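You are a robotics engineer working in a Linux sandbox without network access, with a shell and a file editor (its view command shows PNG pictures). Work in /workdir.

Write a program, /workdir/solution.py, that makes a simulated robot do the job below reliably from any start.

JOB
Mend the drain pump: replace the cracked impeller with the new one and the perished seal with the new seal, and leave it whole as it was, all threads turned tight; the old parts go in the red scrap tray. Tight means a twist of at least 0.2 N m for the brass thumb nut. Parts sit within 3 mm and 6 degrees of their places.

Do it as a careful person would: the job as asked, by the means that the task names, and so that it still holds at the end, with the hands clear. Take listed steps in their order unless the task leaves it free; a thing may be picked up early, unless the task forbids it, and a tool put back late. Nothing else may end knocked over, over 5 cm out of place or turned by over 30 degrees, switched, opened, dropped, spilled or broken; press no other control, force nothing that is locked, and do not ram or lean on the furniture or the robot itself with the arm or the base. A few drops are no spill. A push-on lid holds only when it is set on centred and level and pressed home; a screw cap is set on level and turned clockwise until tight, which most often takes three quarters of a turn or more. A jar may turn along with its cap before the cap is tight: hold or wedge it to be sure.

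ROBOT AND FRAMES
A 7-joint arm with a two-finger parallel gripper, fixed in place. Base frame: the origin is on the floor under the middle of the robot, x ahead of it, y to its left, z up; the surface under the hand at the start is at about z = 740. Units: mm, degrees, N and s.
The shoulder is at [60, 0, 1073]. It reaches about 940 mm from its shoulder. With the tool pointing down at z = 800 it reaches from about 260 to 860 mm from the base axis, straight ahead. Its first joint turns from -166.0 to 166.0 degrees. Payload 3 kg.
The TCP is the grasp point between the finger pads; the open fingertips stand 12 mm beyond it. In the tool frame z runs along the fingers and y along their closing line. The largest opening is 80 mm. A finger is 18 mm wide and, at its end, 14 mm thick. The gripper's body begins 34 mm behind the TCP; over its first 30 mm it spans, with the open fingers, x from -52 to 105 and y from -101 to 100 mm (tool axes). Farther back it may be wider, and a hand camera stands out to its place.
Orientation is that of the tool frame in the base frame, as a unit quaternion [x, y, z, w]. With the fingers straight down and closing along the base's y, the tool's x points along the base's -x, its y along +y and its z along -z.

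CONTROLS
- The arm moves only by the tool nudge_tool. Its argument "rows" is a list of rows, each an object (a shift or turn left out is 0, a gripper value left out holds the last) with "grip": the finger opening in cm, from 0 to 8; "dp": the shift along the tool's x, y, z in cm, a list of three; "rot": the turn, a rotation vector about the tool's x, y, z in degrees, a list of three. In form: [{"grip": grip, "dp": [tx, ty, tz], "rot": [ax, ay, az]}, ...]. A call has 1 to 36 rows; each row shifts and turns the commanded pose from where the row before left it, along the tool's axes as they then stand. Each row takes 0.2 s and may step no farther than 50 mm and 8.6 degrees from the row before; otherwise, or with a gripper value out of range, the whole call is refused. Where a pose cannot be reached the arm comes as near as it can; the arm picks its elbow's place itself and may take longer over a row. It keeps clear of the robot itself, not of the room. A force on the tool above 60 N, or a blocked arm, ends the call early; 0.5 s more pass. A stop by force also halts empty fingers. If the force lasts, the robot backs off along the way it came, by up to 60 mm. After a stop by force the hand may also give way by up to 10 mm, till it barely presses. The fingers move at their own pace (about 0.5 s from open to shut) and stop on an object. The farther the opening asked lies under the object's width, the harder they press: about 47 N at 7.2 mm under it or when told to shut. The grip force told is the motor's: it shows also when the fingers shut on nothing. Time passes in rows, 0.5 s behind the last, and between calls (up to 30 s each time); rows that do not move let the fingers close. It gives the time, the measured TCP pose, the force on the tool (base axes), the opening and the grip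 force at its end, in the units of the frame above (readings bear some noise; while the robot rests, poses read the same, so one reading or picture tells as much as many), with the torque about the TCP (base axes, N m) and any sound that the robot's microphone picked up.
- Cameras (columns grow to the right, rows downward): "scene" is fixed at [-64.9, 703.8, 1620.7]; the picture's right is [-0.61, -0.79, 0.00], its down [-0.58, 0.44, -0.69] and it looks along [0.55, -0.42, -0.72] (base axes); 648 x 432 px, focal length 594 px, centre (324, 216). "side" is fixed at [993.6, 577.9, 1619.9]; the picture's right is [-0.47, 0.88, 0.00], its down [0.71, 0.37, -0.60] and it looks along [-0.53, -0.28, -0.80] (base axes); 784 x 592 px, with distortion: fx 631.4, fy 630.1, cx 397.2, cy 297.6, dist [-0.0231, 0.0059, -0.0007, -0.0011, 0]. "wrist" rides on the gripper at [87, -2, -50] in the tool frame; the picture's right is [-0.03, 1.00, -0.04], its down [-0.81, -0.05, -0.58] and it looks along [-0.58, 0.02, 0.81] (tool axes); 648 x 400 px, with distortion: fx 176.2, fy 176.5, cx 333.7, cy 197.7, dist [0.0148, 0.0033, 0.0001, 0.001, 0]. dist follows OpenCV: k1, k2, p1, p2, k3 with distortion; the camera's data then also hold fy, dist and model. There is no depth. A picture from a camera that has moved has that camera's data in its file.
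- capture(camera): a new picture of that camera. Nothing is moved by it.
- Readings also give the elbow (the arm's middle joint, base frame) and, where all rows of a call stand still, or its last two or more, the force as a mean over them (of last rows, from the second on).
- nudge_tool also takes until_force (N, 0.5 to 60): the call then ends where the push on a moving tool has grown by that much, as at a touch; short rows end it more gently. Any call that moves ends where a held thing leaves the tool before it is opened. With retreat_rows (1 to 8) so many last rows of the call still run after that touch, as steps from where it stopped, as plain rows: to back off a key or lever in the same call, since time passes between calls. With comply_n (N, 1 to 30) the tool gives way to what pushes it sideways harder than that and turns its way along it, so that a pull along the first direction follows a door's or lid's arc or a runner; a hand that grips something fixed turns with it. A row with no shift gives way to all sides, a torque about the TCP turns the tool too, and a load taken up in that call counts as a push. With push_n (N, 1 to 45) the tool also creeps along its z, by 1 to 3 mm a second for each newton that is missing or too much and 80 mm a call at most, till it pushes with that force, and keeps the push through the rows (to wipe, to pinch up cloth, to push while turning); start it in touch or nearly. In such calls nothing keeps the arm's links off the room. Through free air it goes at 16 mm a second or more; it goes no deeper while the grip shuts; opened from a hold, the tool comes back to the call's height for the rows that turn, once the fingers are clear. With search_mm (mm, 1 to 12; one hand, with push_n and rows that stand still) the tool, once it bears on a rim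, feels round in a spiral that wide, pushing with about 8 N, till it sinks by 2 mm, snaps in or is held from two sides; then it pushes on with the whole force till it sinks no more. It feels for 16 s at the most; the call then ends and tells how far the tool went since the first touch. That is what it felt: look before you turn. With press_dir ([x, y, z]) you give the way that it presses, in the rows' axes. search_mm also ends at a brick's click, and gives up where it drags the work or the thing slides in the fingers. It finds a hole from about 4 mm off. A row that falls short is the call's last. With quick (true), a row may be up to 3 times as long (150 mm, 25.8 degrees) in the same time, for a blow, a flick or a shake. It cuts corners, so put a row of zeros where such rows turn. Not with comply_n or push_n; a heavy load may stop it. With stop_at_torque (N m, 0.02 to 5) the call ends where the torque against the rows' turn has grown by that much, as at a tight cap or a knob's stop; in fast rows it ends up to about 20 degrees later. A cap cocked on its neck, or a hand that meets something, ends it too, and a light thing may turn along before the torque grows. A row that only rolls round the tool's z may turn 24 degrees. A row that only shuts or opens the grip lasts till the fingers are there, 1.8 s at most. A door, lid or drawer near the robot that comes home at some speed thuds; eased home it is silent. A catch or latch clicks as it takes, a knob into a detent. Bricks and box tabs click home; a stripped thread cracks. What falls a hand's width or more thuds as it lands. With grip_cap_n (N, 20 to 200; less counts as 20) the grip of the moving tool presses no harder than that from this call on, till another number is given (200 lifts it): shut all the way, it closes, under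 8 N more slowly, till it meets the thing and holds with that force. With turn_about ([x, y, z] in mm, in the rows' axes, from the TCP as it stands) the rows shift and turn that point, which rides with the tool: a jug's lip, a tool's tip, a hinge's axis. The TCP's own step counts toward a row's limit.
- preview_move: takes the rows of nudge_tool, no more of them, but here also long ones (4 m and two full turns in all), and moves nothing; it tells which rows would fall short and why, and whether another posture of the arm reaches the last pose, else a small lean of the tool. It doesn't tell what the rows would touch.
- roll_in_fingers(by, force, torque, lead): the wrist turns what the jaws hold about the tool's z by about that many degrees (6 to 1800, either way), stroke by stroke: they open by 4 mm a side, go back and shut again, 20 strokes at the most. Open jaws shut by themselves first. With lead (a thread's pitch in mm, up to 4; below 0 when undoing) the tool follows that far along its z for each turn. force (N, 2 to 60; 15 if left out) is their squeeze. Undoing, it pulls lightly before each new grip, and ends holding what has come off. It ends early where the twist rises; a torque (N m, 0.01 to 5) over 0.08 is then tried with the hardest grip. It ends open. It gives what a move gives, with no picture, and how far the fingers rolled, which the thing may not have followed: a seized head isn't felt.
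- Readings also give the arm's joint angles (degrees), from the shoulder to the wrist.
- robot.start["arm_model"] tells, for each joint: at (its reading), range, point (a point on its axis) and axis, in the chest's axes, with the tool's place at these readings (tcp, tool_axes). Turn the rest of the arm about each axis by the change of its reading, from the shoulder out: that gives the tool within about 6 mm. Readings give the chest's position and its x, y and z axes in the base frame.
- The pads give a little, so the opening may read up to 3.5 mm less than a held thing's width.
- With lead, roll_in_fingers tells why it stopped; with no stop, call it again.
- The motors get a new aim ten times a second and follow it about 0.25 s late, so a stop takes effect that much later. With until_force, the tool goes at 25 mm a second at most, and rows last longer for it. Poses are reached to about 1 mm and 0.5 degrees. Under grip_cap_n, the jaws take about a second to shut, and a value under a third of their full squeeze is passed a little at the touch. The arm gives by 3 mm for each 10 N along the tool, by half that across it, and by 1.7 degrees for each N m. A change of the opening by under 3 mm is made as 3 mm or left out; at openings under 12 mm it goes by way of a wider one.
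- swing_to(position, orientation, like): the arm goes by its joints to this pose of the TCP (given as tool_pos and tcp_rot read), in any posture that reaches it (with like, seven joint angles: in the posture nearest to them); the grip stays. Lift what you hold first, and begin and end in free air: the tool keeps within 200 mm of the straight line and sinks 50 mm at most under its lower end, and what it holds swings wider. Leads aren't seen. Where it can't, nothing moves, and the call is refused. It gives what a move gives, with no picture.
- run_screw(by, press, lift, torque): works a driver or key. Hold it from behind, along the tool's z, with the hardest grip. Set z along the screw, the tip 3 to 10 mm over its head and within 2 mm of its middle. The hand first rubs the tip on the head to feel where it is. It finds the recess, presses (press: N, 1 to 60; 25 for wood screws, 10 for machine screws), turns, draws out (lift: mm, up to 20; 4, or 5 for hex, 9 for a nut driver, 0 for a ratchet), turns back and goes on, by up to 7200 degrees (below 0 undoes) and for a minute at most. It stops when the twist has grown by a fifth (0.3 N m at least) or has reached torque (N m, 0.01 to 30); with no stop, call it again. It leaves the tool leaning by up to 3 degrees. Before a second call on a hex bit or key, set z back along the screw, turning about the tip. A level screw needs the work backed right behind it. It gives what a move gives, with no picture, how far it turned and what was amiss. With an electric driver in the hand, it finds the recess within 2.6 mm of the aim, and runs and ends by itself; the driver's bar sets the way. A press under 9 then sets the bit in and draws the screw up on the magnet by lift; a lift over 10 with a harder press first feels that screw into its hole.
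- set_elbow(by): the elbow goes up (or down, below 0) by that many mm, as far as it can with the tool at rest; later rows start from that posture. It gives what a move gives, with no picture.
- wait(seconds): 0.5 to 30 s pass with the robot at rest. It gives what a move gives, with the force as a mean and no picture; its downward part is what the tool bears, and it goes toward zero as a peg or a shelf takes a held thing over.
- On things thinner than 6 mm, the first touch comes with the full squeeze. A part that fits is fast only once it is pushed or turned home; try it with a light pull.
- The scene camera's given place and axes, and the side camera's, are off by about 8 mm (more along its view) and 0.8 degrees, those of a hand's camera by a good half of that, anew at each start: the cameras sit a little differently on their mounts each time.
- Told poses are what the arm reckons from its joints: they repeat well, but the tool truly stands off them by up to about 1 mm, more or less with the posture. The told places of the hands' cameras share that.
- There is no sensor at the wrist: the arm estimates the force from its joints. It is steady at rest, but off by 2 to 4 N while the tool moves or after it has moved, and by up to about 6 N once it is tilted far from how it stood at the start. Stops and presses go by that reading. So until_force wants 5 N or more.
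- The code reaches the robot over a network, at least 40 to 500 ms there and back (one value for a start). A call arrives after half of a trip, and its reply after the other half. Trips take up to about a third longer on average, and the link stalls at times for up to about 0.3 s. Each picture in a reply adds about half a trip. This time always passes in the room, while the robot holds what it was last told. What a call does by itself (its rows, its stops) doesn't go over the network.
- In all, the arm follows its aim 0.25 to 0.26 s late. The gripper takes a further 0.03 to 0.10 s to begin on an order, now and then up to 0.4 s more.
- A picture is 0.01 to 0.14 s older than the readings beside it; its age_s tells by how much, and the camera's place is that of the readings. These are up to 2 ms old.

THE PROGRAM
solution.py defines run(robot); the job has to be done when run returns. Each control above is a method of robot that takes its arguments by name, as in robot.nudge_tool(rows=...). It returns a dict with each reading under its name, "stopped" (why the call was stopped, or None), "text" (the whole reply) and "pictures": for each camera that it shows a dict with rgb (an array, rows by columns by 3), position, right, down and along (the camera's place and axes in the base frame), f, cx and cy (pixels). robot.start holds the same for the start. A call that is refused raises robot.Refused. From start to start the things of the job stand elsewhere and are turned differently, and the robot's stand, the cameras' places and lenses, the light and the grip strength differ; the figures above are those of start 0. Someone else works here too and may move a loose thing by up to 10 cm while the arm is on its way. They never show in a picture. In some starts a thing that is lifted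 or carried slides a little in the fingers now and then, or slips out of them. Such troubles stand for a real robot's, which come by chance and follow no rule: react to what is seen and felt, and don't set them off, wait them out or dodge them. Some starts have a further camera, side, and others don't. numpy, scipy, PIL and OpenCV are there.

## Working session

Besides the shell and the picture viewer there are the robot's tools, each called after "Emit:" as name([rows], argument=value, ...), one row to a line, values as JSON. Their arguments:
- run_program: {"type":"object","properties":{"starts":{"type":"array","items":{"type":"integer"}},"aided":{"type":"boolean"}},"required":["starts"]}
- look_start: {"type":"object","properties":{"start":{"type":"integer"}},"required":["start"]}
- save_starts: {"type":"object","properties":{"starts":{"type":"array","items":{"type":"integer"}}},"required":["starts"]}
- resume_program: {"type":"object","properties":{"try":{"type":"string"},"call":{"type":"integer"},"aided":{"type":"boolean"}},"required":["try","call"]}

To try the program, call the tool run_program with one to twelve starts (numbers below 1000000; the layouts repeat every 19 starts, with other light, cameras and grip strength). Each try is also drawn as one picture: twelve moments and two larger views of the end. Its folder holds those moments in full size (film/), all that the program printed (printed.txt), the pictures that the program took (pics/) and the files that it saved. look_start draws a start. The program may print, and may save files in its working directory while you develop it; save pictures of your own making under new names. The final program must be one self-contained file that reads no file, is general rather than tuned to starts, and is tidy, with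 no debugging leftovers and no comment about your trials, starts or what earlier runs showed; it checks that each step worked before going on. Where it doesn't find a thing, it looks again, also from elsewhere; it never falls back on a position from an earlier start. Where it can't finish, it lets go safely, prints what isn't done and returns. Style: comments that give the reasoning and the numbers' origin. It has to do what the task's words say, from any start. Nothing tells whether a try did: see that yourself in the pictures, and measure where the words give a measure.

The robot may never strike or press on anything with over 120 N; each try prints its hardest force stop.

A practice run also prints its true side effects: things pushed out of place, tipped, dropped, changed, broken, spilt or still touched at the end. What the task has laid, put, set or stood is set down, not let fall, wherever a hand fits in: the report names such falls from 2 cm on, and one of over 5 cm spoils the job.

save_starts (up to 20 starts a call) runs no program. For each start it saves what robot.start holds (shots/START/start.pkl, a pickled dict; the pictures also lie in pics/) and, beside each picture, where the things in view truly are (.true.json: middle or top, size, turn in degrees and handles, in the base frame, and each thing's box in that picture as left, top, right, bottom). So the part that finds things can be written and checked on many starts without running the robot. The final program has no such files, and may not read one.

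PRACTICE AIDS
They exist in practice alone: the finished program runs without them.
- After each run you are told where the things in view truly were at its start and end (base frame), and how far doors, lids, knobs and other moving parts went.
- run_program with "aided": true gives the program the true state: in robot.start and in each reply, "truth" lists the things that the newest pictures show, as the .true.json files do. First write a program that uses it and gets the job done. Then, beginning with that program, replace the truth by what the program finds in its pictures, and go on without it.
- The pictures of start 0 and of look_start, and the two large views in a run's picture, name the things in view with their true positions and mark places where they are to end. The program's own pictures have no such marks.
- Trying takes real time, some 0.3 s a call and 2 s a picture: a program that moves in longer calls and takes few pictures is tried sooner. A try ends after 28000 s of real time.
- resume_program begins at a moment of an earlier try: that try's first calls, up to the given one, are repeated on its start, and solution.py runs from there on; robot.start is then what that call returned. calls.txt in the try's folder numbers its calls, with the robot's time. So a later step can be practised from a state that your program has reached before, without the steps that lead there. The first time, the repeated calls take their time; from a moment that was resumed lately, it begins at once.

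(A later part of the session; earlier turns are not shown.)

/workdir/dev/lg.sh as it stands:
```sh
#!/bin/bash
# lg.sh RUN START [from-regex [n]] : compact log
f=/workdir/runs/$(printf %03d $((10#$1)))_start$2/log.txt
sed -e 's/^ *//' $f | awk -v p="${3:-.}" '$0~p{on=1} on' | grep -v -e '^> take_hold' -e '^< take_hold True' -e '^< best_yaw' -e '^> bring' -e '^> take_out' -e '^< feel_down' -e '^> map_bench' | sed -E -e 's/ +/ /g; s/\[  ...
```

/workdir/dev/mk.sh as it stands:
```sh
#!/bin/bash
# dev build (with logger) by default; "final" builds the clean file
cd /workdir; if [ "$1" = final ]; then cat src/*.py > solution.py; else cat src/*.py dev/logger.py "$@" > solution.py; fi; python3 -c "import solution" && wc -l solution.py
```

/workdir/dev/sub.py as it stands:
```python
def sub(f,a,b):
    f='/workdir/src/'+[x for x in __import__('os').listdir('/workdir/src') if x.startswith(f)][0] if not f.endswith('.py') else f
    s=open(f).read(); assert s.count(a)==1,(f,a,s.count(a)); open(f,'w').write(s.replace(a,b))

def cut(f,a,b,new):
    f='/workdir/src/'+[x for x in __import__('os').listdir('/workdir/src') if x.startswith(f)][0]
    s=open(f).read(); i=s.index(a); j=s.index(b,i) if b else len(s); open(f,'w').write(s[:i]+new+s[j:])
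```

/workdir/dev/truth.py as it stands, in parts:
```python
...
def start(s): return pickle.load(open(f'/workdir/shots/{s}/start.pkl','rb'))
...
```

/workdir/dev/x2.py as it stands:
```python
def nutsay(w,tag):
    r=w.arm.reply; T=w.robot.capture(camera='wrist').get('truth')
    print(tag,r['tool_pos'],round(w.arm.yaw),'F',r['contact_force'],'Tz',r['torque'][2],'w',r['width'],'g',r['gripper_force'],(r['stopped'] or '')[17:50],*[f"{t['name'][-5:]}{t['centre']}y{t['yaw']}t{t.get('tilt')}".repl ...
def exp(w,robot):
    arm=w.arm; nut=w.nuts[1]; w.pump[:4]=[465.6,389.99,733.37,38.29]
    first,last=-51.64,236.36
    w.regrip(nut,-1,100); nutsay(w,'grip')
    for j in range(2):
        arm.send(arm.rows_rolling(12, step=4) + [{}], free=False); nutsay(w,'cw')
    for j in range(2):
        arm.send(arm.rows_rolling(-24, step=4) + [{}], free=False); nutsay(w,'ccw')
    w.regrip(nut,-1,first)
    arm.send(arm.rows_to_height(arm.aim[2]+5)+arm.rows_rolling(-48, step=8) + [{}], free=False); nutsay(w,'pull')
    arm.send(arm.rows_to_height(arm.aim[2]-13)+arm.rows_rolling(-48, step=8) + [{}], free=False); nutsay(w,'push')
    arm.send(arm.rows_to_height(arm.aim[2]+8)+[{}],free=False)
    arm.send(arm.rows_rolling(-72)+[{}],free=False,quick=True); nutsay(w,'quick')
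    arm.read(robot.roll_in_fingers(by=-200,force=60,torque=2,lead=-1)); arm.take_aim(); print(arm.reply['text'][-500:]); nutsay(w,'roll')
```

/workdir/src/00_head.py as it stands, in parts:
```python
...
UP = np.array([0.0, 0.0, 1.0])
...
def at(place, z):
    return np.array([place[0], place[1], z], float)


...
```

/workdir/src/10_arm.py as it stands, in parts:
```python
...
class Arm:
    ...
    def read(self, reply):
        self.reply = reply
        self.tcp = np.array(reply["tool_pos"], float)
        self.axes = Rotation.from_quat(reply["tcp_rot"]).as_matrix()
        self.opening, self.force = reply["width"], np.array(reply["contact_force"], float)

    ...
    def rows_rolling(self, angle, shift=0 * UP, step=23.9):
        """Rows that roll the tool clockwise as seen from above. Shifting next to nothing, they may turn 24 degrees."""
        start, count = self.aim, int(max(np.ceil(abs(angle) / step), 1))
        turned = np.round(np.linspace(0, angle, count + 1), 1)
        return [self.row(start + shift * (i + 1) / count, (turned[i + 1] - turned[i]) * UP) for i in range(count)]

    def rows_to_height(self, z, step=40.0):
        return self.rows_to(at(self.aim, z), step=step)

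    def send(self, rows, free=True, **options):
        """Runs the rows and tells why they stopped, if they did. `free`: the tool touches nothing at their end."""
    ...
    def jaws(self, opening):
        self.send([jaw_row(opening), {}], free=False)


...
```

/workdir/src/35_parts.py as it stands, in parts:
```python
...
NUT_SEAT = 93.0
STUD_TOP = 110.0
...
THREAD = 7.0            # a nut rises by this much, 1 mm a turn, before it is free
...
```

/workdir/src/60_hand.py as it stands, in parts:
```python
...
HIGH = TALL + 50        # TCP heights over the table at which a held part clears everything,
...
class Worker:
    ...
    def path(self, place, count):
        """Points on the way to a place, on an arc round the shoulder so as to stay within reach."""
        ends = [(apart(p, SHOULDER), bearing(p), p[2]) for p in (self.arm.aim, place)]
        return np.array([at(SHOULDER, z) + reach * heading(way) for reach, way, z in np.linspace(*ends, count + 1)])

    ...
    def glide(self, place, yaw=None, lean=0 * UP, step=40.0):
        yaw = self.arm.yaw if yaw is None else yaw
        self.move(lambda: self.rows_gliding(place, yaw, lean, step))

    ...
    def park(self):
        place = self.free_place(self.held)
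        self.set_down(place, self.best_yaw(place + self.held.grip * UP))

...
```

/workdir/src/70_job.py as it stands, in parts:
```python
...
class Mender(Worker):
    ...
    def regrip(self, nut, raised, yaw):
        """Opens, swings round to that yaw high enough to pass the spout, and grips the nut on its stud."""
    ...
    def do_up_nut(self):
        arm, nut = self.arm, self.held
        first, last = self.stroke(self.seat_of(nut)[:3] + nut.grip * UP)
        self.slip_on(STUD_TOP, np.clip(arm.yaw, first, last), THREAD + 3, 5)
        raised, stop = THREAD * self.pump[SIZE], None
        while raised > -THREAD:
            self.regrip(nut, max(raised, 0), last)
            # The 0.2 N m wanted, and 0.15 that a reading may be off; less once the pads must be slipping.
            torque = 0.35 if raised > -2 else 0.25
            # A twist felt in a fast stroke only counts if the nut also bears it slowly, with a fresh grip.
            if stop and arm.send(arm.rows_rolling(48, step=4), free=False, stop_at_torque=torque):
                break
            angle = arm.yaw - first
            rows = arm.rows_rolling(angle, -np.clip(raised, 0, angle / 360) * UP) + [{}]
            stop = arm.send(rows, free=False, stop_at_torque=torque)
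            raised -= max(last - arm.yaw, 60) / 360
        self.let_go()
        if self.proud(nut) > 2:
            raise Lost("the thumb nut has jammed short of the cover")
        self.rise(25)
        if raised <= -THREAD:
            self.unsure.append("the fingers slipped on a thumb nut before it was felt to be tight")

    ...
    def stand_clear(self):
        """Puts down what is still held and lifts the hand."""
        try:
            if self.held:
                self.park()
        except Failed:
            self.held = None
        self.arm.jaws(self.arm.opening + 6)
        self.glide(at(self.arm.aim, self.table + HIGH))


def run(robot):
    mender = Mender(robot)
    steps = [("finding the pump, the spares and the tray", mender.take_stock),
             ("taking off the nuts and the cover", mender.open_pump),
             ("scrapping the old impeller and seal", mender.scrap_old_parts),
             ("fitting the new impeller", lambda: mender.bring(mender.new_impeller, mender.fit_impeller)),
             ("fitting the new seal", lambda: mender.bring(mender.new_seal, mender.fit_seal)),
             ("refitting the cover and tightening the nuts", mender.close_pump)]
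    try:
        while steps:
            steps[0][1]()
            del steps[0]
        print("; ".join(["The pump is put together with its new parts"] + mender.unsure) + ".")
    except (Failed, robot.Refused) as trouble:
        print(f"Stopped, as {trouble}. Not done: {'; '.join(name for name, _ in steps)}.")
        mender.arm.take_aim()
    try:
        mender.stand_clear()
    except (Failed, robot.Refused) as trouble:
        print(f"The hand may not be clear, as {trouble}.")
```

Emit:
resume_program(try="045_start59", call=83, aided=true)

```text
start 59: the program ran to its end; ended at 283 s after 22 calls; force stops 0; side effects: pump cover is still touched; picture: runs/048_start59/film.png
truly, at the start (base frame, mm): drain pump middle [467.0, 391.0, 788.0], turned -142.0 degrees; new impeller middle [524.0, 240.0, 751.0], turned 33.0 degrees; new seal middle [668.0, 121.0, 748.0], turned -68.0 degrees; pump cover middle [467.0, 391.0, 840.0], turned -142.0 degrees; brass thumb nut middle [510.0, 424.0, 834.0], turned -142.0 degrees; brass thumb nut middle [424.0, 357.0, 834.0], turned -142.0 degrees; perished seal middle [467.0, 391.0, 816.0], turned -142.0 degrees; pump scrap top [332.0, 613.0, 737.0], turned -89.0 degrees; spares board middle [619.0, 101.0, 739.0], turned -68.0 degrees
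truly, at the end (base frame, mm): drain pump middle [447.0, 423.0, 788.0], turned -134.0 degrees; new impeller middle [524.0, 240.0, 751.0], turned 33.0 degrees; new seal middle [668.0, 121.0, 748.0], turned -68.0 degrees; pump cover middle [446.0, 424.0, 840.0], turned -134.0 degrees; brass thumb nut middle [485.0, 463.0, 834.0], turned 159.0 degrees; brass thumb nut middle [662.0, 296.0, 742.0], turned -93.0 degrees; perished seal middle [446.0, 423.0, 816.0], turned -134.0 degrees; pump scrap top [332.0, 613.0, 737.0], turned -89.0 degrees; red scrap tray middle [332.0, 613.0, 746.0], turned -89.0 degrees; spares board middle [619.0, 101.0, 739.0], turned -68.0 degrees; lubricant can middle [115.0, 529.0, 828.0], turned 19.0 degrees
grip [508.1, 423.7, 843.4] 100 F [0.2, -0.6, 0.3] Tz 0.21 w 27.5 g 38.9  bnut[509.0,424.0,834.0]y151.0t0
cw [507.9, 423.4, 843.5] 88 F [-4.6, -0.8, 1.0] Tz 0.35 w 28.2 g 39.3  bnut[509.0,424.0,834.0]y151.0t0
cw [507.8, 423.7, 843.4] 76 F [-2.7, 0.2, 2.5] Tz 0.28 w 27.5 g 39.2  bnut[509.0,424.0,834.0]y151.0t0
ccw [508.2, 424.2, 843.1] 100 F [-3.5, 1.4, 0.1] Tz 0.03 w 27.5 g 38.8  bnut[509.0,424.0,834.0]y151.0t0
ccw [509.0, 423.1, 843.5] 124 F [0.1, 2.0, -0.3] Tz -0.09 w 28.2 g 38.9  bnut[509.0,424.0,834.0]y151.0t0
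pull [508.0, 424.6, 846.7] -4 F [2.1, 6.8, -4.6] Tz -0.25 w 27.8 g 38.6  bnut[508.0,424.0,834.0]y152.0t0
push [509.1, 425.9, 843.1] 44 F [-3.1, 0.8, 13.5] Tz 0.17 w 27.5 g 39.1  bnut[508.0,424.0,834.0]y152.0t0
quick [508.3, 423.7, 843.6] 116 F [-1.7, 0.9, 1.7] Tz -0.17 w 27.8 g 38.8  bnut[508.0,424.0,834.0]y152.0t0
e: 282.5
tool_pos: [508.6, 424.3, 871.6]
tcp_rot: [-0.675, 0.738, 0.003, -0.006]
contact_force: [0.8, 1.3, 1.6]
torque: [-0.06, 0.2, 0.15]
width: 80.0
gripper_force: 0.1
joint angles: [29.0, 28.3, 15.0, 111.6, -10.1, 42.0, -35.0]
elbow: [242.1, 125.0, 1314.2]
chest position: [-0.0, 0.1, 1072.9]
chest axes: [[1.0, 0.0, 0.0], [0.0, 1.0, 0.0], [0.0, 0.0, 1.0]]
stopped: the force on the tool changed by as much as was asked; the commanded pose is now the measured one
fingers rolled: -150.0
strokes: 2
roll [508.6, 424.3, 871.6] 85 F [0.8, 1.3, 1.6] Tz 0.15 w 80.0 g 0.1 tool changed by as much as was as bnut[485.0,463.0,834.0]y159.0t0
```

```bash
cd /workdir && python3 - <<'E'
s=open('dev/x2.py').read()
s=s[:s.index('def exp')]+'''def exp(w,robot):
    arm=w.arm; nut=w.nuts[1]; w.pump[:4]=[465.97,389.99,733.37,38.29]
    first,last=-51.64,236.36
    print([ (t['centre'],t['yaw']) for t in robot.start.get('truth') or [] if 'nut' in t['name']])
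    arm.send(arm.rows_rolling(first - last, (last - first) / 360 * UP) + [{}], free=False); nutsay(w,'turned')
    w.regrip(nut,0.8,first); nutsay(w,'grip')
'''
open('dev/x2.py','w').write(s)
E
python3 dev/mkres.py runs/045_start59 take_stock dev/x2.py; grep -E "#(70|29|30) v" runs/045_start59/log.txt | cut -c1-400
```

```text
    #70 v013 T:d-pump[466.0,390.0,733.0,843.0]y-142t0 T:p-cover[466.0,390.0,820.0,860.0]y-142t0 T:b-nut[509.0,424.0,826.0,843.0]y-142t0 T:p-seal[466.0,390.0,813.0,820.0]y-142t0
```

Emit:
resume_program(try="045_start59", call=76, aided=true)

```text
start 59: the program ran to its end; ended at 204 s after 5 calls; force stops 0; side effects: pump nut0 is still touched; picture: runs/049_start59/film.png
truly, at the start (base frame, mm): drain pump middle [467.0, 391.0, 788.0], turned -142.0 degrees; new impeller middle [524.0, 240.0, 751.0], turned 33.0 degrees; new seal middle [668.0, 121.0, 748.0], turned -68.0 degrees; pump cover middle [467.0, 391.0, 840.0], turned -142.0 degrees; brass thumb nut middle [510.0, 424.0, 834.0], turned -142.0 degrees; brass thumb nut middle [424.0, 357.0, 834.0], turned -142.0 degrees; perished seal middle [467.0, 391.0, 816.0], turned -142.0 degrees; pump scrap top [332.0, 613.0, 737.0], turned -89.0 degrees; spares board middle [619.0, 101.0, 739.0], turned -68.0 degrees
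truly, at the end (base frame, mm): drain pump middle [466.0, 390.0, 788.0], turned -141.0 degrees; new impeller middle [524.0, 240.0, 751.0], turned 33.0 degrees; new seal middle [668.0, 121.0, 748.0], turned -68.0 degrees; pump cover middle [465.0, 390.0, 840.0], turned -140.0 degrees; brass thumb nut middle [509.0, 424.0, 834.0], turned 150.0 degrees; brass thumb nut middle [662.0, 296.0, 742.0], turned -93.0 degrees; perished seal middle [466.0, 390.0, 816.0], turned -141.0 degrees; pump scrap top [332.0, 613.0, 737.0], turned -89.0 degrees; red scrap tray middle [332.0, 613.0, 746.0], turned -89.0 degrees; spares board middle [619.0, 101.0, 739.0], turned -68.0 degrees; lubricant can middle [115.0, 529.0, 828.0], turned 19.0 degrees
[([509.0, 424.0, 834.0], -142.0), ([662.0, 296.0, 742.0], -93.0)]
turned [508.2, 424.4, 846.2] 236 F [-3.1, 2.4, -0.4] Tz -0.21 w 27.8 g 39.1  bnut[509.0,424.0,834.0]y150.0t0
grip [509.1, 423.2, 845.5] -52 F [2.1, 0.4, 1.1] Tz 0.15 w 27.5 g 38.8  bnut[509.0,424.0,834.0]y150.0t0
```

```bash
cd /workdir && python3 - <<'E'
s=open('dev/x2.py').read()
s=s[:s.index('def exp')]+'''def exp(w,robot):
    arm=w.arm; nut=w.nuts[1]; w.pump[:4]=[465.97,389.99,733.37,38.29]
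    first,last=-51.64,236.36
    rows=arm.rows_rolling(first - last, (last - first) / 360 * UP)
    for part in (rows[:4],rows[4:7],rows[7:10],rows[10:]):
        arm.send(part + [{}], free=False); nutsay(w,'turned')
'''
open('dev/x2.py','w').write(s)
E
python3 dev/mkres.py runs/045_start59 take_stock dev/x2.py; ls runs/049_start59 runs/049_start59/film
```

```text
runs/049_start59:
calls.txt
film
film.png
log.txt
pics
printed.txt
solution.py
v001.pkl
v002.pkl

runs/049_start59/film:
00_188s.png
01_188s.png
02_188s.png
03_202s.png
04_202s.png
05_202s.png
06_202s.png
07_202s.png
08_202s.png
09_204s.png
10_204s.png
11_204s.png
```

Emit:
resume_program(try="045_start59", call=76, aided=true)

```text
start 59: the program ran to its end; ended at 202 s after 8 calls; force stops 0; side effects: pump nut0 is still touched; picture: runs/050_start59/film.png
truly, at the start (base frame, mm): drain pump middle [467.0, 391.0, 788.0], turned -142.0 degrees; new impeller middle [524.0, 240.0, 751.0], turned 33.0 degrees; new seal middle [668.0, 121.0, 748.0], turned -68.0 degrees; pump cover middle [467.0, 391.0, 840.0], turned -142.0 degrees; brass thumb nut middle [510.0, 424.0, 834.0], turned -142.0 degrees; brass thumb nut middle [424.0, 357.0, 834.0], turned -142.0 degrees; perished seal middle [467.0, 391.0, 816.0], turned -142.0 degrees; pump scrap top [332.0, 613.0, 737.0], turned -89.0 degrees; spares board middle [619.0, 101.0, 739.0], turned -68.0 degrees
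truly, at the end (base frame, mm): drain pump middle [466.0, 390.0, 788.0], turned -141.0 degrees; new impeller middle [524.0, 240.0, 751.0], turned 33.0 degrees; new seal middle [668.0, 121.0, 748.0], turned -68.0 degrees; pump cover middle [465.0, 390.0, 840.0], turned -140.0 degrees; brass thumb nut middle [509.0, 424.0, 834.0], turned 150.0 degrees; brass thumb nut middle [662.0, 296.0, 742.0], turned -93.0 degrees; perished seal middle [466.0, 390.0, 816.0], turned -141.0 degrees; pump scrap top [332.0, 613.0, 737.0], turned -89.0 degrees; red scrap tray middle [332.0, 613.0, 746.0], turned -89.0 degrees; spares board middle [619.0, 101.0, 739.0], turned -68.0 degrees; lubricant can middle [115.0, 529.0, 828.0], turned 19.0 degrees
turned [508.0, 424.2, 844.9] 236 F [-2.4, 1.9, 1.0] Tz 0.01 w 27.8 g 39.1  bnut[509.0,424.0,834.0]y150.0t0
turned [508.4, 423.7, 845.2] 236 F [1.1, -0.5, 2.5] Tz 0.02 w 27.5 g 38.7  bnut[509.0,424.0,834.0]y150.0t0
turned [509.0, 424.3, 845.8] 236 F [0.1, 0.0, 1.3] Tz -0.13 w 27.5 g 39.0  bnut[509.0,424.0,834.0]y150.0t0
turned [508.1, 424.2, 845.9] 236 F [0.9, 4.2, 0.1] Tz -0.23 w 27.8 g 38.8  bnut[509.0,424.0,834.0]y150.0t0
```

```bash
cd /workdir && python3 - <<'E'
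s=open('dev/x2.py').read()
s=s[:s.index('def exp')]+'''def exp(w,robot):
    arm=w.arm; nut=w.nuts[1]; w.pump[:4]=[465.97,389.99,733.37,38.29]
    arm.send([{}]*3, free=False); nutsay(w,'still')
    for a in (2,2,4,8,16):
        arm.send(arm.rows_rolling(-a,step=4) + [{}], free=False); nutsay(w,'turned')
'''
open('dev/x2.py','w').write(s)
E
python3 dev/mkres.py runs/045_start59 take_stock dev/x2.py
```

```text
(no output)
```

Emit:
resume_program(try="045_start59", call=76, aided=true)

```text
start 59: the program ran to its end; ended at 205 s after 12 calls; force stops 0; side effects: pump nut0 is still touched; pump nut0 was turned back after it was tightened; picture: runs/051_start59/film.png
truly, at the start (base frame, mm): drain pump middle [467.0, 391.0, 788.0], turned -142.0 degrees; new impeller middle [524.0, 240.0, 751.0], turned 33.0 degrees; new seal middle [668.0, 121.0, 748.0], turned -68.0 degrees; pump cover middle [467.0, 391.0, 840.0], turned -142.0 degrees; brass thumb nut middle [510.0, 424.0, 834.0], turned -142.0 degrees; brass thumb nut middle [424.0, 357.0, 834.0], turned -142.0 degrees; perished seal middle [467.0, 391.0, 816.0], turned -142.0 degrees; pump scrap top [332.0, 613.0, 737.0], turned -89.0 degrees; spares board middle [619.0, 101.0, 739.0], turned -68.0 degrees
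truly, at the end (base frame, mm): drain pump middle [466.0, 390.0, 788.0], turned -142.0 degrees; new impeller middle [524.0, 240.0, 751.0], turned 33.0 degrees; new seal middle [668.0, 121.0, 748.0], turned -68.0 degrees; pump cover middle [466.0, 390.0, 840.0], turned -142.0 degrees; brass thumb nut middle [509.0, 424.0, 835.0], turned -110.0 degrees; brass thumb nut middle [662.0, 296.0, 742.0], turned -93.0 degrees; perished seal middle [466.0, 390.0, 816.0], turned -142.0 degrees; pump scrap top [332.0, 613.0, 737.0], turned -89.0 degrees; red scrap tray middle [332.0, 613.0, 746.0], turned -89.0 degrees; spares board middle [619.0, 101.0, 739.0], turned -68.0 degrees; lubricant can middle [115.0, 529.0, 828.0], turned 19.0 degrees
still [508.6, 423.8, 845.5] -52 F [-1.3, -0.6, 1.1] Tz 0.21 w 28.2 g 39.1  bnut[509.0,424.0,834.0]y-142.0t0
turned [508.6, 423.8, 845.5] -50 F [2.5, 2.0, 1.8] Tz 0.05 w 28.2 g 38.9  bnut[509.0,424.0,834.0]y-140.0t0
turned [508.7, 423.8, 845.5] -48 F [1.1, 1.3, 2.5] Tz 0.04 w 28.2 g 39.3  bnut[509.0,424.0,834.0]y-138.0t0
turned [508.7, 423.8, 845.5] -44 F [0.4, 1.5, 1.7] Tz 0.07 w 28.2 g 39.2  bnut[509.0,424.0,834.0]y-134.0t0
turned [508.7, 423.9, 845.5] -36 F [0.0, 0.3, 1.5] Tz 0.13 w 28.2 g 38.9  bnut[509.0,424.0,834.0]y-126.0t0
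turned [508.8, 424.0, 845.6] -20 F [-0.9, 2.9, 0.5] Tz 0.21 w 28.2 g 39.0  bnut[509.0,424.0,835.0]y-110.0t0
```

```bash
cd /workdir && python3 - <<'E'
import sys; sys.path.insert(0,'dev')
from sub import *
sub('70','''            arm.send(arm.rows_rolling(first - last, (last - first) / 360 * UP) + [{}], free=False)
''','''            # A tight nut is eased loose: under a jerk the pads would skip over its knurls.
            rows = arm.rows_rolling(-8, step=2) + arm.rows_rolling(-32, step=4) if turns < 0.5 else []
            arm.send(rows + arm.rows_rolling(arm.yaw - last, (last - first) / 360 * UP) + [{}], free=False)
''')
cut('70','''        """Puts down what is still held and lifts the hand."""''','''def run(robot):''','''        """Puts down what is still held, unless it is fast on the pump, and lifts the hand."""
        arm = self.arm
        if self.held and not arm.send(arm.rows_to_height(arm.aim[2] + 30, 4), until_force=9):
            with suppress(Failed):
                self.park()
        self.held = None
        arm.jaws(arm.opening + 6)
        self.glide(at(arm.aim, self.table + HIGH))


''')
E
grep -n -A16 'def stand_clear' src/70_job.py | tail -8; T=1 W=200 dev/lg.sh 45 47 '^> do_up_nut' 400 | grep -v -e in_hand | awk '/> do_up_nut/{n++} n==2' | head -48
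```

```text
474-
475-
476-def run(robot):
477-    mender = Mender(robot)
478-    steps = [("finding the pump, the spares and the tray", mender.take_stock),
479-             ("taking off the nuts and the cover", mender.open_pump),
480-             ("scrapping the old impeller and seal", mender.scrap_old_parts),
481-             ("fitting the new impeller", lambda: mender.bring(mender.new_impeller, mender.fit_impeller)),
> do_up_nut
< stroke (-49.67,238.33)
> slip_on 110.00 94.46 10.00 5
> line_up 110.00 94.46
#359 t740.2 n17 [484.3,429.5,878.2] [0.2 -0.2 94.4] F [-1.3,0.3,0.5] Tz 0.08 w 25.7 g 64.8 
#360 v039 T:d-pump[521.0,393.0,743.0,846.0]y-45t0 T:n-impeller[521.0,393.0,809.0,842.0]y134t0 T:n-seal[521.0,393.0,818.0,825.0]y44t0 T:p-cover[520.0,393.0,825.0,862.0]y-45t0 T:b-nut[485.0,430.0,859.0,
H thumb-n[-1,-1,,1]t0
L 1v [520.28 393.41 743.4 134.78] 0.41
L 1v [484.38 430.55 859.53 358.27 -0.49 -0.36 0.94] 0.56
> settle [483.99 430.47 871.11] M 0.45
#361 t741.4 n1 [484.5,430.6,871.6] [0.2 -0.2 94.4] F [-0.6,0.3,0.5] Tz 0.05 w 25.4 g 65.2 
#362 t742.6 n3 [484.1,430.3,871.3] [0.2 -0.2 94.4] F [-0.9,0.6,1.0] Tz 0.08 w 25.2 g 64.6 
< line_up 849.17
> feel_down 845.17
#363 t744.6 n11 u5 [484.3,429.6,859.4] [0.2 -0. 94.4] F [-2.5,-2.6,2.6] Tz 0.05 w 25.2 g 64.9 STOP in row 7: touch
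#364 t748.6 n5 {'push_n': 5,'search_mm': 3} [484.3,429.6,859.4] [0.2 -0.2 94.4] F [-1.5,0.3,1.5] Tz 0.03 w 25.2 g 64.3 STOP in row 5: sank
> feel_down 845.17
#365 t749.8 n6 u5 [484.3,429.6,859.5] [0.2 -0.2 94.4] F [-1.4,1.2,2.3] Tz 0.02 w 25.2 g 64.7 STOP in row 3: touch
#366 t751.6 n6 [484.5,429.7,889.6] [0.2 -0.2 94.5] F [-0.2,0.2,-0.4] Tz -0.03 w 25.2 g 64.5 
> line_up 110.00 94.46
#367 t752.5 n1 [483.6,430.3,877.2] [-0.4 0.4 94.5] F [-1.7,-0.2,1.5] Tz 0.0 w 25.2 g 65.0 
#368 v040 T:d-pump[521.0,393.0,743.0,846.0]y-45t0 T:n-impeller[520.0,393.0,809.0,842.0]y134t0 T:n-seal[521.0,393.0,818.0,825.0]y44t0 T:p-cover[520.0,393.0,825.0,862.0]y-45t0 T:b-nut[484.0,431.0,855.0,
SLID thumb-n[-1,,0,,4]t1
L 1v [519.98 393.39 743.4 134.87] 0.41
L 1v [483.64 431.02 855.62 358.26 -0.73 -0.52 0.94] 0.56
> settle [483.43 430.57 871.1 ] M 0.45
#369 t753.7 n1 [483.7,430.3,871.2] [-0.4 0.3 94.5] F [-0.2,1.4,1.2] Tz 0.0 w 25.2 g 64.8 
< line_up 849.17
> feel_down 845.17
#370 t755.8 n11 u5 [483.8,429.5,859.6] [-0.1 0.3 94.4] F [-1.0,-1.2,2.2] Tz 0.12 w 25.2 g 65.2 STOP in row 7: touch
#371 t773.0 n5 {'push_n': 5,'search_mm': 5} [480.4,428.0,859.4] [-0.1 0.5 94.9] F [1.4,0.3,10.5] Tz 0.01 w 25.2 g 65.2 
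> feel_down 845.17
#372 t774.2 n6 u5 [480.4,428.0,859.5] [-0.1 0.5 94.9] F [1.8,2.1,0.9] Tz 0.03 w 25.2 g 64.6 STOP in row 3: touch
#373 t776.1 n6 [478.6,425.8,889.1] [0.3 0.4 95.4] F [-0.9,1.8,0.1] Tz -0.09 w 25.2 g 64.1 
> park
> free_place thumb nut
< free_place [411.13 208.66 743.4 ]
> set_down [411.13 208.66 743.4 ] 95.72
#374 t779.4 n13 [411.2,209.5,806.3] [-0.1 -0.1 95.6] F [0.3,0.3,-0.1] Tz 0.09 w 25.2 g 64.6 
#375 t780.7 n3 [411.2,210.0,779.9] [-0.2 0. 95.7] F [-1.1,-0.1,1.1] Tz -0.03 w 25.2 g 65.3 
> feel_down 752.00
#376 t783.1 n12 u6 [411.3,209.7,765.3] [-0.1 -0.1 95.6] F [-1.3,0.2,2.8] Tz -0.1 w 25.2 g 65.1 STOP in row 9: touch
#377 t784.3 n6 u6 [411.0,209.7,765.3] [0. 0. 95.7] F [-0.3,0.2,0.7] Tz -0.11 w 25.2 g 64.8 STOP in row 3: touch
#378 t785.5 n2 [410.9,209.7,765.3] [0. 0. 95.6] F [-0.7,0.3,1.1] Tz -0.11 w 40.3 g 0.0 
#379 t786.8 n3 [410.8,209.9,803.6] [-0.1 -0.1 95.6] F [-1.6,1.0,-0.8] Tz -0.04 w 40.3 g 0.1 
! slip_on Lost("the thumb nut wouldn't go on")
! do_up_nut Lost("the thumb nut wouldn't go on")
> fetch thumb nut
```

```bash
cd /workdir && python3 - <<'E'
import sys; sys.path.insert(0,'dev')
from sub import *
sub('70','np.clip(arm.yaw, first, last), THREAD + 3, 5)','np.clip(arm.yaw, first, last), (THREAD + STUD_TOP - NUT_SEAT) / 2, 5)')
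E
dev/mk.sh; cp -r src bak/src_052
```

```text
1872 solution.py
```

Emit:
run_program(starts=[59,60,61,62,63,64,65,66,67,68,69,70], aided=true)

```text
start 59: the program ran to its end; ended at 834 s after 362 calls; force stops 0; side effects: none; picture: runs/052_start59/film.png
truly, at the start (base frame, mm): drain pump middle [467.0, 391.0, 788.0], turned -142.0 degrees; new impeller middle [524.0, 240.0, 751.0], turned 33.0 degrees; new seal middle [668.0, 121.0, 748.0], turned -68.0 degrees; pump cover middle [467.0, 391.0, 840.0], turned -142.0 degrees; brass thumb nut middle [510.0, 424.0, 834.0], turned -142.0 degrees; brass thumb nut middle [424.0, 357.0, 834.0], turned -142.0 degrees; perished seal middle [467.0, 391.0, 816.0], turned -142.0 degrees; pump scrap top [332.0, 613.0, 737.0], turned -89.0 degrees; spares board middle [619.0, 101.0, 739.0], turned -68.0 degrees
truly, at the end (base frame, mm): drain pump middle [467.0, 390.0, 788.0], turned -142.0 degrees; new impeller middle [467.0, 390.0, 820.0], turned 27.0 degrees; new seal middle [467.0, 391.0, 816.0], turned -52.0 degrees; pump cover middle [468.0, 390.0, 840.0], turned -142.0 degrees; brass thumb nut middle [510.0, 424.0, 834.0], turned -169.0 degrees; brass thumb nut middle [424.0, 356.0, 834.0], turned -156.0 degrees; cracked impeller middle [295.0, 601.0, 755.0], turned -127.0 degrees; perished seal middle [345.0, 617.0, 741.0], turned -90.0 degrees; pump scrap top [332.0, 613.0, 737.0], turned -89.0 degrees; red scrap tray middle [332.0, 613.0, 746.0], turned -89.0 degrees
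The pump is put together with its new parts.

start 60: the program ran to its end; ended at 760 s after 381 calls; force stops 0; side effects: pump nut0 on the floor; picture: runs/052_start60/film.png
truly, at the start (base frame, mm): drain pump middle [643.0, 250.0, 795.0], turned -131.0 degrees; new impeller middle [531.0, 42.0, 764.0], turned -63.0 degrees; new seal middle [579.0, -26.0, 756.0], turned -110.0 degrees; pump cover middle [643.0, 250.0, 846.0], turned -131.0 degrees; brass thumb nut middle [679.0, 292.0, 841.0], turned -131.0 degrees; brass thumb nut middle [607.0, 209.0, 841.0], turned -131.0 degrees; perished seal middle [643.0, 250.0, 823.0], turned -131.0 degrees; pump scrap top [508.0, 541.0, 744.0], turned -89.0 degrees; spares board middle [529.0, -8.0, 746.0], turned -109.0 degrees
truly, at the end (base frame, mm): drain pump middle [643.0, 251.0, 795.0], turned -131.0 degrees; new impeller middle [643.0, 251.0, 827.0], turned -71.0 degrees; new seal middle [643.0, 251.0, 823.0], turned -42.0 degrees; pump cover middle [644.0, 251.0, 846.0], turned -131.0 degrees; brass thumb nut middle [2149.0, 931.0, 15.0], turned -130.0 degrees; brass thumb nut middle [607.0, 209.0, 841.0], turned -2.0 degrees; cracked impeller middle [455.0, 522.0, 762.0], turned -111.0 degrees; perished seal middle [518.0, 545.0, 748.0], turned -106.0 degrees; pump scrap top [508.0, 542.0, 744.0], turned -89.0 degrees; spares board middle [529.0, -8.0, 746.0], turned -109.0 degrees
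Trying again, as the thumb nut slipped from the fingers.
Stopped, as the thumb nut can't be found or reached. Not done: refitting the cover and tightening the nuts.

start 61: the program ran to its end; ended at 730 s after 359 calls; force stops 0; side effects: none; picture: runs/052_start61/film.png
truly, at the start (base frame, mm): drain pump middle [655.0, 185.0, 785.0], turned -96.0 degrees; new impeller middle [392.0, 58.0, 749.0], turned 120.0 degrees; new seal middle [547.0, -155.0, 748.0], turned -103.0 degrees; pump cover middle [655.0, 185.0, 835.0], turned -96.0 degrees; brass thumb nut middle [661.0, 238.0, 829.0], turned -96.0 degrees; brass thumb nut middle [650.0, 133.0, 829.0], turned -96.0 degrees; pump scrap top [648.0, 393.0, 736.0], turned -99.0 degrees; spares board middle [499.0, -144.0, 738.0], turned -103.0 degrees
truly, at the end (base frame, mm): drain pump middle [654.0, 185.0, 785.0], turned -96.0 degrees; new impeller middle [654.0, 185.0, 816.0], turned 145.0 degrees; new seal middle [654.0, 185.0, 812.0], turned -6.0 degrees; pump cover middle [654.0, 186.0, 835.0], turned -96.0 degrees; brass thumb nut middle [659.0, 238.0, 829.0], turned 125.0 degrees; brass thumb nut middle [649.0, 133.0, 829.0], turned 117.0 degrees; cracked impeller middle [602.0, 380.0, 753.0], turned -88.0 degrees; perished seal middle [658.0, 395.0, 739.0], turned -124.0 degrees; pump scrap top [649.0, 393.0, 736.0], turned -99.0 degrees; red scrap tray middle [649.0, 393.0, 745.0], turned -99.0 degrees
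The pump is put together with its new parts.

start 62: the program ran to its end; ended at 798 s after 341 calls; force stops 0; side effects: none; picture: runs/052_start62/film.png
truly, at the start (base frame, mm): drain pump middle [607.0, 464.0, 796.0], turned -127.0 degrees; new impeller middle [750.0, 61.0, 760.0], turned -50.0 degrees; new seal middle [532.0, 95.0, 758.0], turned -94.0 degrees; pump cover middle [607.0, 464.0, 848.0], turned -127.0 degrees; brass thumb nut middle [639.0, 507.0, 842.0], turned -127.0 degrees; brass thumb nut middle [574.0, 420.0, 842.0], turned -127.0 degrees; perished seal middle [607.0, 464.0, 824.0], turned -127.0 degrees; pump scrap top [533.0, 675.0, 747.0], turned -79.0 degrees; spares board middle [480.0, 99.0, 749.0], turned -94.0 degrees
truly, at the end (base frame, mm): drain pump middle [606.0, 463.0, 796.0], turned -127.0 degrees; new impeller middle [606.0, 463.0, 828.0], turned -69.0 degrees; new seal middle [606.0, 463.0, 824.0], turned -38.0 degrees; pump cover middle [607.0, 464.0, 848.0], turned -127.0 degrees; brass thumb nut middle [639.0, 507.0, 842.0], turned 82.0 degrees; brass thumb nut middle [574.0, 420.0, 842.0], turned 110.0 degrees; cracked impeller middle [490.0, 647.0, 764.0], turned -121.0 degrees; perished seal middle [543.0, 686.0, 750.0], turned -80.0 degrees; pump scrap top [533.0, 675.0, 747.0], turned -79.0 degrees; red scrap tray middle [533.0, 675.0, 756.0], turned -79.0 degrees
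The pump is put together with its new parts.

start 63: the program ran to its end; ended at 739 s after 345 calls; force stops 0; side effects: none; picture: runs/052_start63/film.png
truly, at the start (base frame, mm): drain pump middle [546.0, 568.0, 798.0], turned -96.0 degrees; new impeller middle [425.0, 384.0, 764.0], turned -82.0 degrees; new seal middle [645.0, 207.0, 763.0], turned -75.0 degrees; pump cover middle [546.0, 568.0, 846.0], turned -96.0 degrees; brass thumb nut middle [552.0, 619.0, 841.0], turned -96.0 degrees; brass thumb nut middle [541.0, 518.0, 841.0], turned -96.0 degrees; perished seal middle [546.0, 568.0, 825.0], turned -96.0 degrees; pump scrap top [477.0, 733.0, 752.0], turned -61.0 degrees; peas tin middle [391.0, 269.0, 802.0], turned 173.0 degrees; lubricant can middle [335.0, 521.0, 842.0], turned 64.0 degrees; spares board middle [598.0, 195.0, 753.0], turned -75.0 degrees
truly, at the end (base frame, mm): drain pump middle [546.0, 568.0, 798.0], turned -96.0 degrees; new impeller middle [546.0, 568.0, 828.0], turned -155.0 degrees; new seal middle [546.0, 568.0, 825.0], turned -7.0 degrees; pump cover middle [547.0, 567.0, 846.0], turned -96.0 degrees; brass thumb nut middle [551.0, 618.0, 841.0], turned -66.0 degrees; brass thumb nut middle [540.0, 517.0, 841.0], turned -45.0 degrees; cracked impeller middle [445.0, 693.0, 768.0], turned -95.0 degrees; perished seal middle [480.0, 746.0, 755.0], turned -65.0 degrees; pump scrap top [471.0, 731.0, 752.0], turned -61.0 degrees; lubricant can middle [335.0, 521.0, 842.0], turned 64.0 degrees; red scrap tray middle [471.0, 731.0, 761.0], turned -61.0 degrees
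The pump is put together with its new parts.

start 64: the program ran to its end; ended at 339 s after 133 calls; force stops 0; side effects: none; picture: runs/052_start64/film.png
truly, at the start (base frame, mm): drain pump middle [810.0, 213.0, 799.0], turned -83.0 degrees; new impeller middle [499.0, 155.0, 763.0], turned 22.0 degrees; new seal middle [667.0, -99.0, 761.0], turned -112.0 degrees; pump cover middle [810.0, 213.0, 849.0], turned -83.0 degrees; brass thumb nut middle [804.0, 265.0, 844.0], turned -83.0 degrees; brass thumb nut middle [817.0, 160.0, 844.0], turned -83.0 degrees; perished seal middle [810.0, 213.0, 826.0], turned -83.0 degrees; pump scrap top [760.0, 490.0, 750.0], turned -102.0 degrees; peaches jar middle [574.0, 327.0, 809.0], turned 155.0 degrees
truly, at the end (base frame, mm): drain pump middle [810.0, 213.0, 799.0], turned -83.0 degrees; new impeller middle [499.0, 155.0, 763.0], turned 22.0 degrees; new seal middle [667.0, -99.0, 761.0], turned -112.0 degrees; pump cover middle [717.0, -25.0, 769.0], turned -89.0 degrees; brass thumb nut middle [594.0, 81.0, 755.0], turned 47.0 degrees; brass thumb nut middle [655.0, 71.0, 755.0], turned 53.0 degrees; cracked impeller middle [810.0, 213.0, 830.0], turned -83.0 degrees; perished seal middle [810.0, 213.0, 826.0], turned -83.0 degrees; pump scrap top [760.0, 490.0, 750.0], turned -102.0 degrees; night light carton middle [846.0, -318.0, 849.0], turned 106.0 degrees; spares board middle [621.0, -81.0, 752.0], turned -112.0 degrees
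Trying again, as the cover slipped from the fingers.
Stopped, as the cover can't be found or reached. Not done: taking off the nuts and the cover; scrapping the old impeller and seal; fitting the new impeller; fitting the new seal; refitting the cover and tightening the nuts.

start 65: the program ran to its end; ended at 731 s after 359 calls; force stops 0; side effects: none; picture: runs/052_start65/film.png
truly, at the start (base frame, mm): drain pump middle [540.0, 525.0, 787.0], turned -84.0 degrees; new impeller middle [386.0, 321.0, 749.0], turned -46.0 degrees; new seal middle [636.0, 236.0, 747.0], turned -71.0 degrees; pump cover middle [540.0, 525.0, 840.0], turned -85.0 degrees; brass thumb nut middle [534.0, 580.0, 835.0], turned -84.0 degrees; brass thumb nut middle [545.0, 469.0, 835.0], turned -84.0 degrees; perished seal middle [539.0, 525.0, 816.0], turned -84.0 degrees; pump scrap top [483.0, 749.0, 736.0], turned -116.0 degrees; hand cream tube middle [342.0, 480.0, 824.0], turned -126.0 degrees
truly, at the end (base frame, mm): drain pump middle [539.0, 524.0, 787.0], turned -84.0 degrees; new impeller middle [538.0, 524.0, 820.0], turned -23.0 degrees; new seal middle [539.0, 524.0, 816.0], turned 6.0 degrees; pump cover middle [539.0, 524.0, 840.0], turned -85.0 degrees; brass thumb nut middle [533.0, 580.0, 835.0], turned -35.0 degrees; brass thumb nut middle [544.0, 468.0, 835.0], turned -18.0 degrees; cracked impeller middle [428.0, 748.0, 753.0], turned -79.0 degrees; perished seal middle [498.0, 750.0, 739.0], turned -120.0 degrees; pump scrap top [483.0, 749.0, 736.0], turned -116.0 degrees; hand cream tube middle [342.0, 480.0, 824.0], turned -126.0 degrees; red scrap tray middle [483.0, 749.0, 745.0], turned -116.0 degrees
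The pump is put together with its new parts.

start 66: the program ran to its end; ended at 775 s after 380 calls; force stops 0; side effects: none; picture: runs/052_start66/film.png
truly, at the start (base frame, mm): drain pump middle [521.0, 394.0, 794.0], turned -45.0 degrees; new impeller middle [790.0, 236.0, 759.0], turned 144.0 degrees; new seal middle [642.0, 123.0, 759.0], turned -88.0 degrees; pump cover middle [521.0, 394.0, 843.0], turned -45.0 degrees; brass thumb nut middle [485.0, 430.0, 838.0], turned -45.0 degrees; brass thumb nut middle [558.0, 357.0, 838.0], turned -45.0 degrees; pump scrap top [559.0, 639.0, 746.0], turned -80.0 degrees; red scrap tray middle [559.0, 639.0, 754.0], turned -80.0 degrees
truly, at the end (base frame, mm): drain pump middle [521.0, 393.0, 794.0], turned -45.0 degrees; new impeller middle [521.0, 393.0, 825.0], turned 136.0 degrees; new seal middle [521.0, 393.0, 821.0], turned 45.0 degrees; pump cover middle [521.0, 393.0, 843.0], turned -44.0 degrees; brass thumb nut middle [484.0, 429.0, 838.0], turned 37.0 degrees; brass thumb nut middle [558.0, 356.0, 838.0], turned 17.0 degrees; cracked impeller middle [509.0, 613.0, 763.0], turned -42.0 degrees; perished seal middle [569.0, 648.0, 750.0], turned -80.0 degrees; pump scrap top [559.0, 639.0, 746.0], turned -80.0 degrees; black beans tin middle [762.0, 421.0, 798.0], turned -3.0 degrees; red scrap tray middle [559.0, 639.0, 754.0], turned -80.0 degrees
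The pump is put together with its new parts.

start 67: the program ran to its end; ended at 743 s after 356 calls; force stops 0; side effects: none; picture: runs/052_start67/film.png
truly, at the start (base frame, mm): drain pump middle [511.0, 511.0, 798.0], turned -55.0 degrees; new impeller middle [610.0, 139.0, 763.0], turned -75.0 degrees; new seal middle [544.0, 192.0, 761.0], turned -93.0 degrees; pump cover middle [511.0, 511.0, 846.0], turned -55.0 degrees; brass thumb nut middle [482.0, 553.0, 841.0], turned -55.0 degrees; brass thumb nut middle [540.0, 469.0, 841.0], turned -55.0 degrees; perished seal middle [511.0, 511.0, 824.0], turned -55.0 degrees; pump scrap top [403.0, 665.0, 751.0], turned -67.0 degrees; peaches jar middle [147.0, 793.0, 809.0], turned -113.0 degrees
truly, at the end (base frame, mm): drain pump middle [511.0, 511.0, 798.0], turned -55.0 degrees; new impeller middle [511.0, 511.0, 828.0], turned -33.0 degrees; new seal middle [511.0, 511.0, 824.0], turned 36.0 degrees; pump cover middle [511.0, 512.0, 846.0], turned -54.0 degrees; brass thumb nut middle [481.0, 553.0, 841.0], turned -34.0 degrees; brass thumb nut middle [540.0, 470.0, 841.0], turned -57.0 degrees; cracked impeller middle [373.0, 628.0, 767.0], turned -50.0 degrees; perished seal middle [409.0, 682.0, 754.0], turned -67.0 degrees; pump scrap top [403.0, 665.0, 751.0], turned -67.0 degrees; red scrap tray middle [403.0, 665.0, 759.0], turned -67.0 degrees
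The pump is put together with its new parts.

start 68: the program ran to its end; ended at 885 s after 374 calls; force stops 0; side effects: none; picture: runs/052_start68/film.png
truly, at the start (base frame, mm): drain pump middle [369.0, 500.0, 791.0], turned -60.0 degrees; new impeller middle [457.0, 295.0, 755.0], turned 178.0 degrees; new seal middle [517.0, 149.0, 752.0], turned -96.0 degrees; pump cover middle [369.0, 500.0, 842.0], turned -60.0 degrees; brass thumb nut middle [342.0, 546.0, 837.0], turned -60.0 degrees; brass thumb nut middle [397.0, 453.0, 837.0], turned -60.0 degrees; perished seal middle [369.0, 500.0, 819.0], turned -60.0 degrees; pump scrap top [440.0, 685.0, 742.0], turned -90.0 degrees; spares board middle [466.0, 154.0, 743.0], turned -96.0 degrees; sports wash bottle middle [517.0, -77.0, 827.0], turned -64.0 degrees; peas tin middle [700.0, 28.0, 793.0], turned 111.0 degrees
truly, at the end (base frame, mm): drain pump middle [369.0, 499.0, 791.0], turned -60.0 degrees; new impeller middle [369.0, 500.0, 823.0], turned 177.0 degrees; new seal middle [369.0, 499.0, 819.0], turned 29.0 degrees; pump cover middle [369.0, 500.0, 842.0], turned -59.0 degrees; brass thumb nut middle [342.0, 546.0, 837.0], turned -25.0 degrees; brass thumb nut middle [396.0, 452.0, 837.0], turned -3.0 degrees; cracked impeller middle [400.0, 668.0, 759.0], turned 115.0 degrees; perished seal middle [451.0, 695.0, 745.0], turned -90.0 degrees; pump scrap top [440.0, 685.0, 742.0], turned -90.0 degrees; red scrap tray middle [440.0, 685.0, 750.0], turned -90.0 degrees
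The pump is put together with its new parts.

start 69: the program ran to its end; ended at 754 s after 368 calls; force stops 0; side effects: none; picture: runs/052_start69/film.png
truly, at the start (base frame, mm): drain pump middle [501.0, 182.0, 800.0], turned -46.0 degrees; new impeller middle [549.0, -170.0, 762.0], turned -83.0 degrees; new seal middle [552.0, -51.0, 760.0], turned -106.0 degrees; pump cover middle [501.0, 182.0, 852.0], turned -46.0 degrees; brass thumb nut middle [462.0, 222.0, 847.0], turned -46.0 degrees; brass thumb nut middle [539.0, 141.0, 847.0], turned -46.0 degrees; perished seal middle [501.0, 182.0, 829.0], turned -46.0 degrees; pump scrap top [513.0, 480.0, 748.0], turned -92.0 degrees
truly, at the end (base frame, mm): drain pump middle [500.0, 181.0, 800.0], turned -46.0 degrees; new impeller middle [500.0, 181.0, 833.0], turned -110.0 degrees; new seal middle [500.0, 180.0, 829.0], turned 43.0 degrees; pump cover middle [500.0, 180.0, 852.0], turned -47.0 degrees; brass thumb nut middle [462.0, 221.0, 847.0], turned 148.0 degrees; brass thumb nut middle [539.0, 140.0, 847.0], turned 128.0 degrees; cracked impeller middle [463.0, 462.0, 766.0], turned -32.0 degrees; perished seal middle [526.0, 490.0, 751.0], turned 87.0 degrees; pump scrap top [513.0, 480.0, 748.0], turned -92.0 degrees; rice box middle [804.0, 210.0, 839.0], turned -153.0 degrees; red scrap tray middle [513.0, 480.0, 756.0], turned -92.0 degrees; spares board middle [505.0, -37.0, 750.0], turned -106.0 degrees
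The pump is put together with its new parts.

start 70: the program ran to its end; ended at 719 s after 370 calls; force stops 0; side effects: none; picture: runs/052_start70/film.png
truly, at the start (base frame, mm): drain pump middle [514.0, 474.0, 794.0], turned -148.0 degrees; new impeller middle [588.0, 324.0, 757.0], turned -67.0 degrees; new seal middle [590.0, 104.0, 756.0], turned -99.0 degrees; pump cover middle [514.0, 474.0, 846.0], turned -148.0 degrees; brass thumb nut middle [561.0, 503.0, 840.0], turned -148.0 degrees; brass thumb nut middle [468.0, 445.0, 840.0], turned -148.0 degrees; perished seal middle [514.0, 474.0, 823.0], turned -148.0 degrees; pump scrap top [482.0, 700.0, 744.0], turned -60.0 degrees
truly, at the end (base frame, mm): drain pump middle [512.0, 473.0, 794.0], turned -148.0 degrees; new impeller middle [512.0, 472.0, 827.0], turned -87.0 degrees; new seal middle [513.0, 473.0, 823.0], turned -58.0 degrees; pump cover middle [513.0, 473.0, 846.0], turned -148.0 degrees; brass thumb nut middle [558.0, 502.0, 840.0], turned -153.0 degrees; brass thumb nut middle [466.0, 444.0, 840.0], turned -138.0 degrees; cracked impeller middle [454.0, 662.0, 761.0], turned -145.0 degrees; perished seal middle [485.0, 717.0, 748.0], turned -61.0 degrees; pump scrap top [482.0, 701.0, 744.0], turned -60.0 degrees; peas tin middle [743.0, 591.0, 795.0], turned -133.0 degrees; red scrap tray middle [482.0, 701.0, 753.0], turned -60.0 degrees
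The pump is put together with its new parts.
```

```bash
cd /workdir; for s in 60 64; do T=1 dev/lg.sh 52 $s . 3000 | grep -B9 -A3 -m1 'LEFT' | cut -c1-150; echo; done; for f in runs/0{36,42,43,45,52}_*/log.txt; do grep -B1 -m3 -E 'LEFT' $f | grep -E '^ *#' | sed -E 's/^ *(#[0-9]+) (t[0-9.]+) (n[0-9]+) *(\{[^}]*\})? *(\[[^]]*\]).* w ([0-9.]+) g ([0-9.]+) q [-0-9. ]*/\2 \3 \5 w\6 g\7 /' | tr '\n' '|' | sed "s#^#$(basename $(dirname $f)) #; s/\$/\n/"; done | cut -c1-200
```

```text
> feel_down 759.33
#329 t622.1 n12 u6 [809.2,109.7,759.2] [0.1 -0. -161.6] F [0.2,-0.3,0.4] Tz 0.1 w 41.8 g 0.1 
#330 t623.3 n2 [809.2,109.7,759.2] [0. 0. -161.6] F [-0.1,-0.2,2.6] Tz 0.1 w 27.7 g 50.0 
in_hand ([-0.12 -0. 19.2 ],118.47)
#331 t624.9 n5 [809.0,109.6,783.2] [0. 0. -161.6] F [0.2,-0.5,0.9] Tz 0.05 w 27.7 g 50.3 
> do_up_nut
< stroke (-69.78,218.22)
> slip_on 110.00 198.41 12.00 5
> line_up 110.00 198.41
#332 t627.9 n13 [678.4,291.8,910.0] [-0. -0.1 -161.6] F [2.0,-1.1,0.4] Tz 0.13 w 0.0 g 38.4 STOP in row 13: LEFT
! line_up Lost('the thumb nut slipped from the fingers')
! slip_on Lost('the thumb nut slipped from the fingers')
! do_up_nut Lost('the thumb nut slipped from the fingers')

#112 t284.5 n11 u6 [810.8,212.4,858.7] [-0.1 0.1 -172.5] F [-1.1,-0.4,3.2] Tz 0.03 w 44.8 g 0.1 
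#113 t285.9 n2 [810.4,212.9,857.9] [0. 0. -172.5] F [-0.9,0.0,2.1] Tz 0.01 w 30.1 g 45.6 
in_hand ([-0.18 -0. 27.52],-89.93)
#114 t288.6 n9 u14 [810.0,212.4,891.3] [-0.1 0. -172.5] F [0.6,0.9,0.3] Tz 0.01 w 30.7 g 45.9 
< take_off True
> park
> free_place cover
< free_place [584.24 -253.46 746.8 ]
> set_down [584.24 -253.46 746.8 ] 164.20
#115 t292.5 n32 [732.3,-70.5,1096.4] [-0.9 2.1 175.2] F [-0.1,1.4,0.8] Tz 0.08 w 0.0 g 35.4 STOP in row 16: LEFT heard=thud
! set_down Lost('the cover slipped from the fingers')
! park Lost('the cover slipped from the fingers')
> fetch cover

036_start24 t135.7 n12 [574.7, 421.2, 883.0] w0.0 g35.7 STOP in row 1:  LEFT|
042_start29 t380.1 n19 [603.1, 276.2, 921.8] w0.0 g30.9 STOP in row 10: LEFT heard=thud|
042_start30 t555.2 n12 [574.8, 433.5, 911.6] w0.0 g35.0 STOP in row 5:  LEFT heard=thud|
043_start46 t396.0 n15 [452.0, 316.9, 906.1] w0.0 g26.9 STOP in row 7:  LEFT heard=thud|
045_start47 t267.5 n16 [473.1, 268.5, 918.2] w0.0 g49.7 STOP in row 8:  LEFT heard=thud|
045_start59 t383.0 n12 [507.8, 424.5, 910.6] w0.0 g29.5 STOP in row 3:  LEFT|
052_start60 t627.9 n13 [678.4, 291.8, 910.0] w0.0 g38.4 STOP in row 13: LEFT|
052_start64 t292.5 n32 [732.3, -70.5, 1096.4] w0.0 g35.4 STOP in row 16: LEFT heard=thud|
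```

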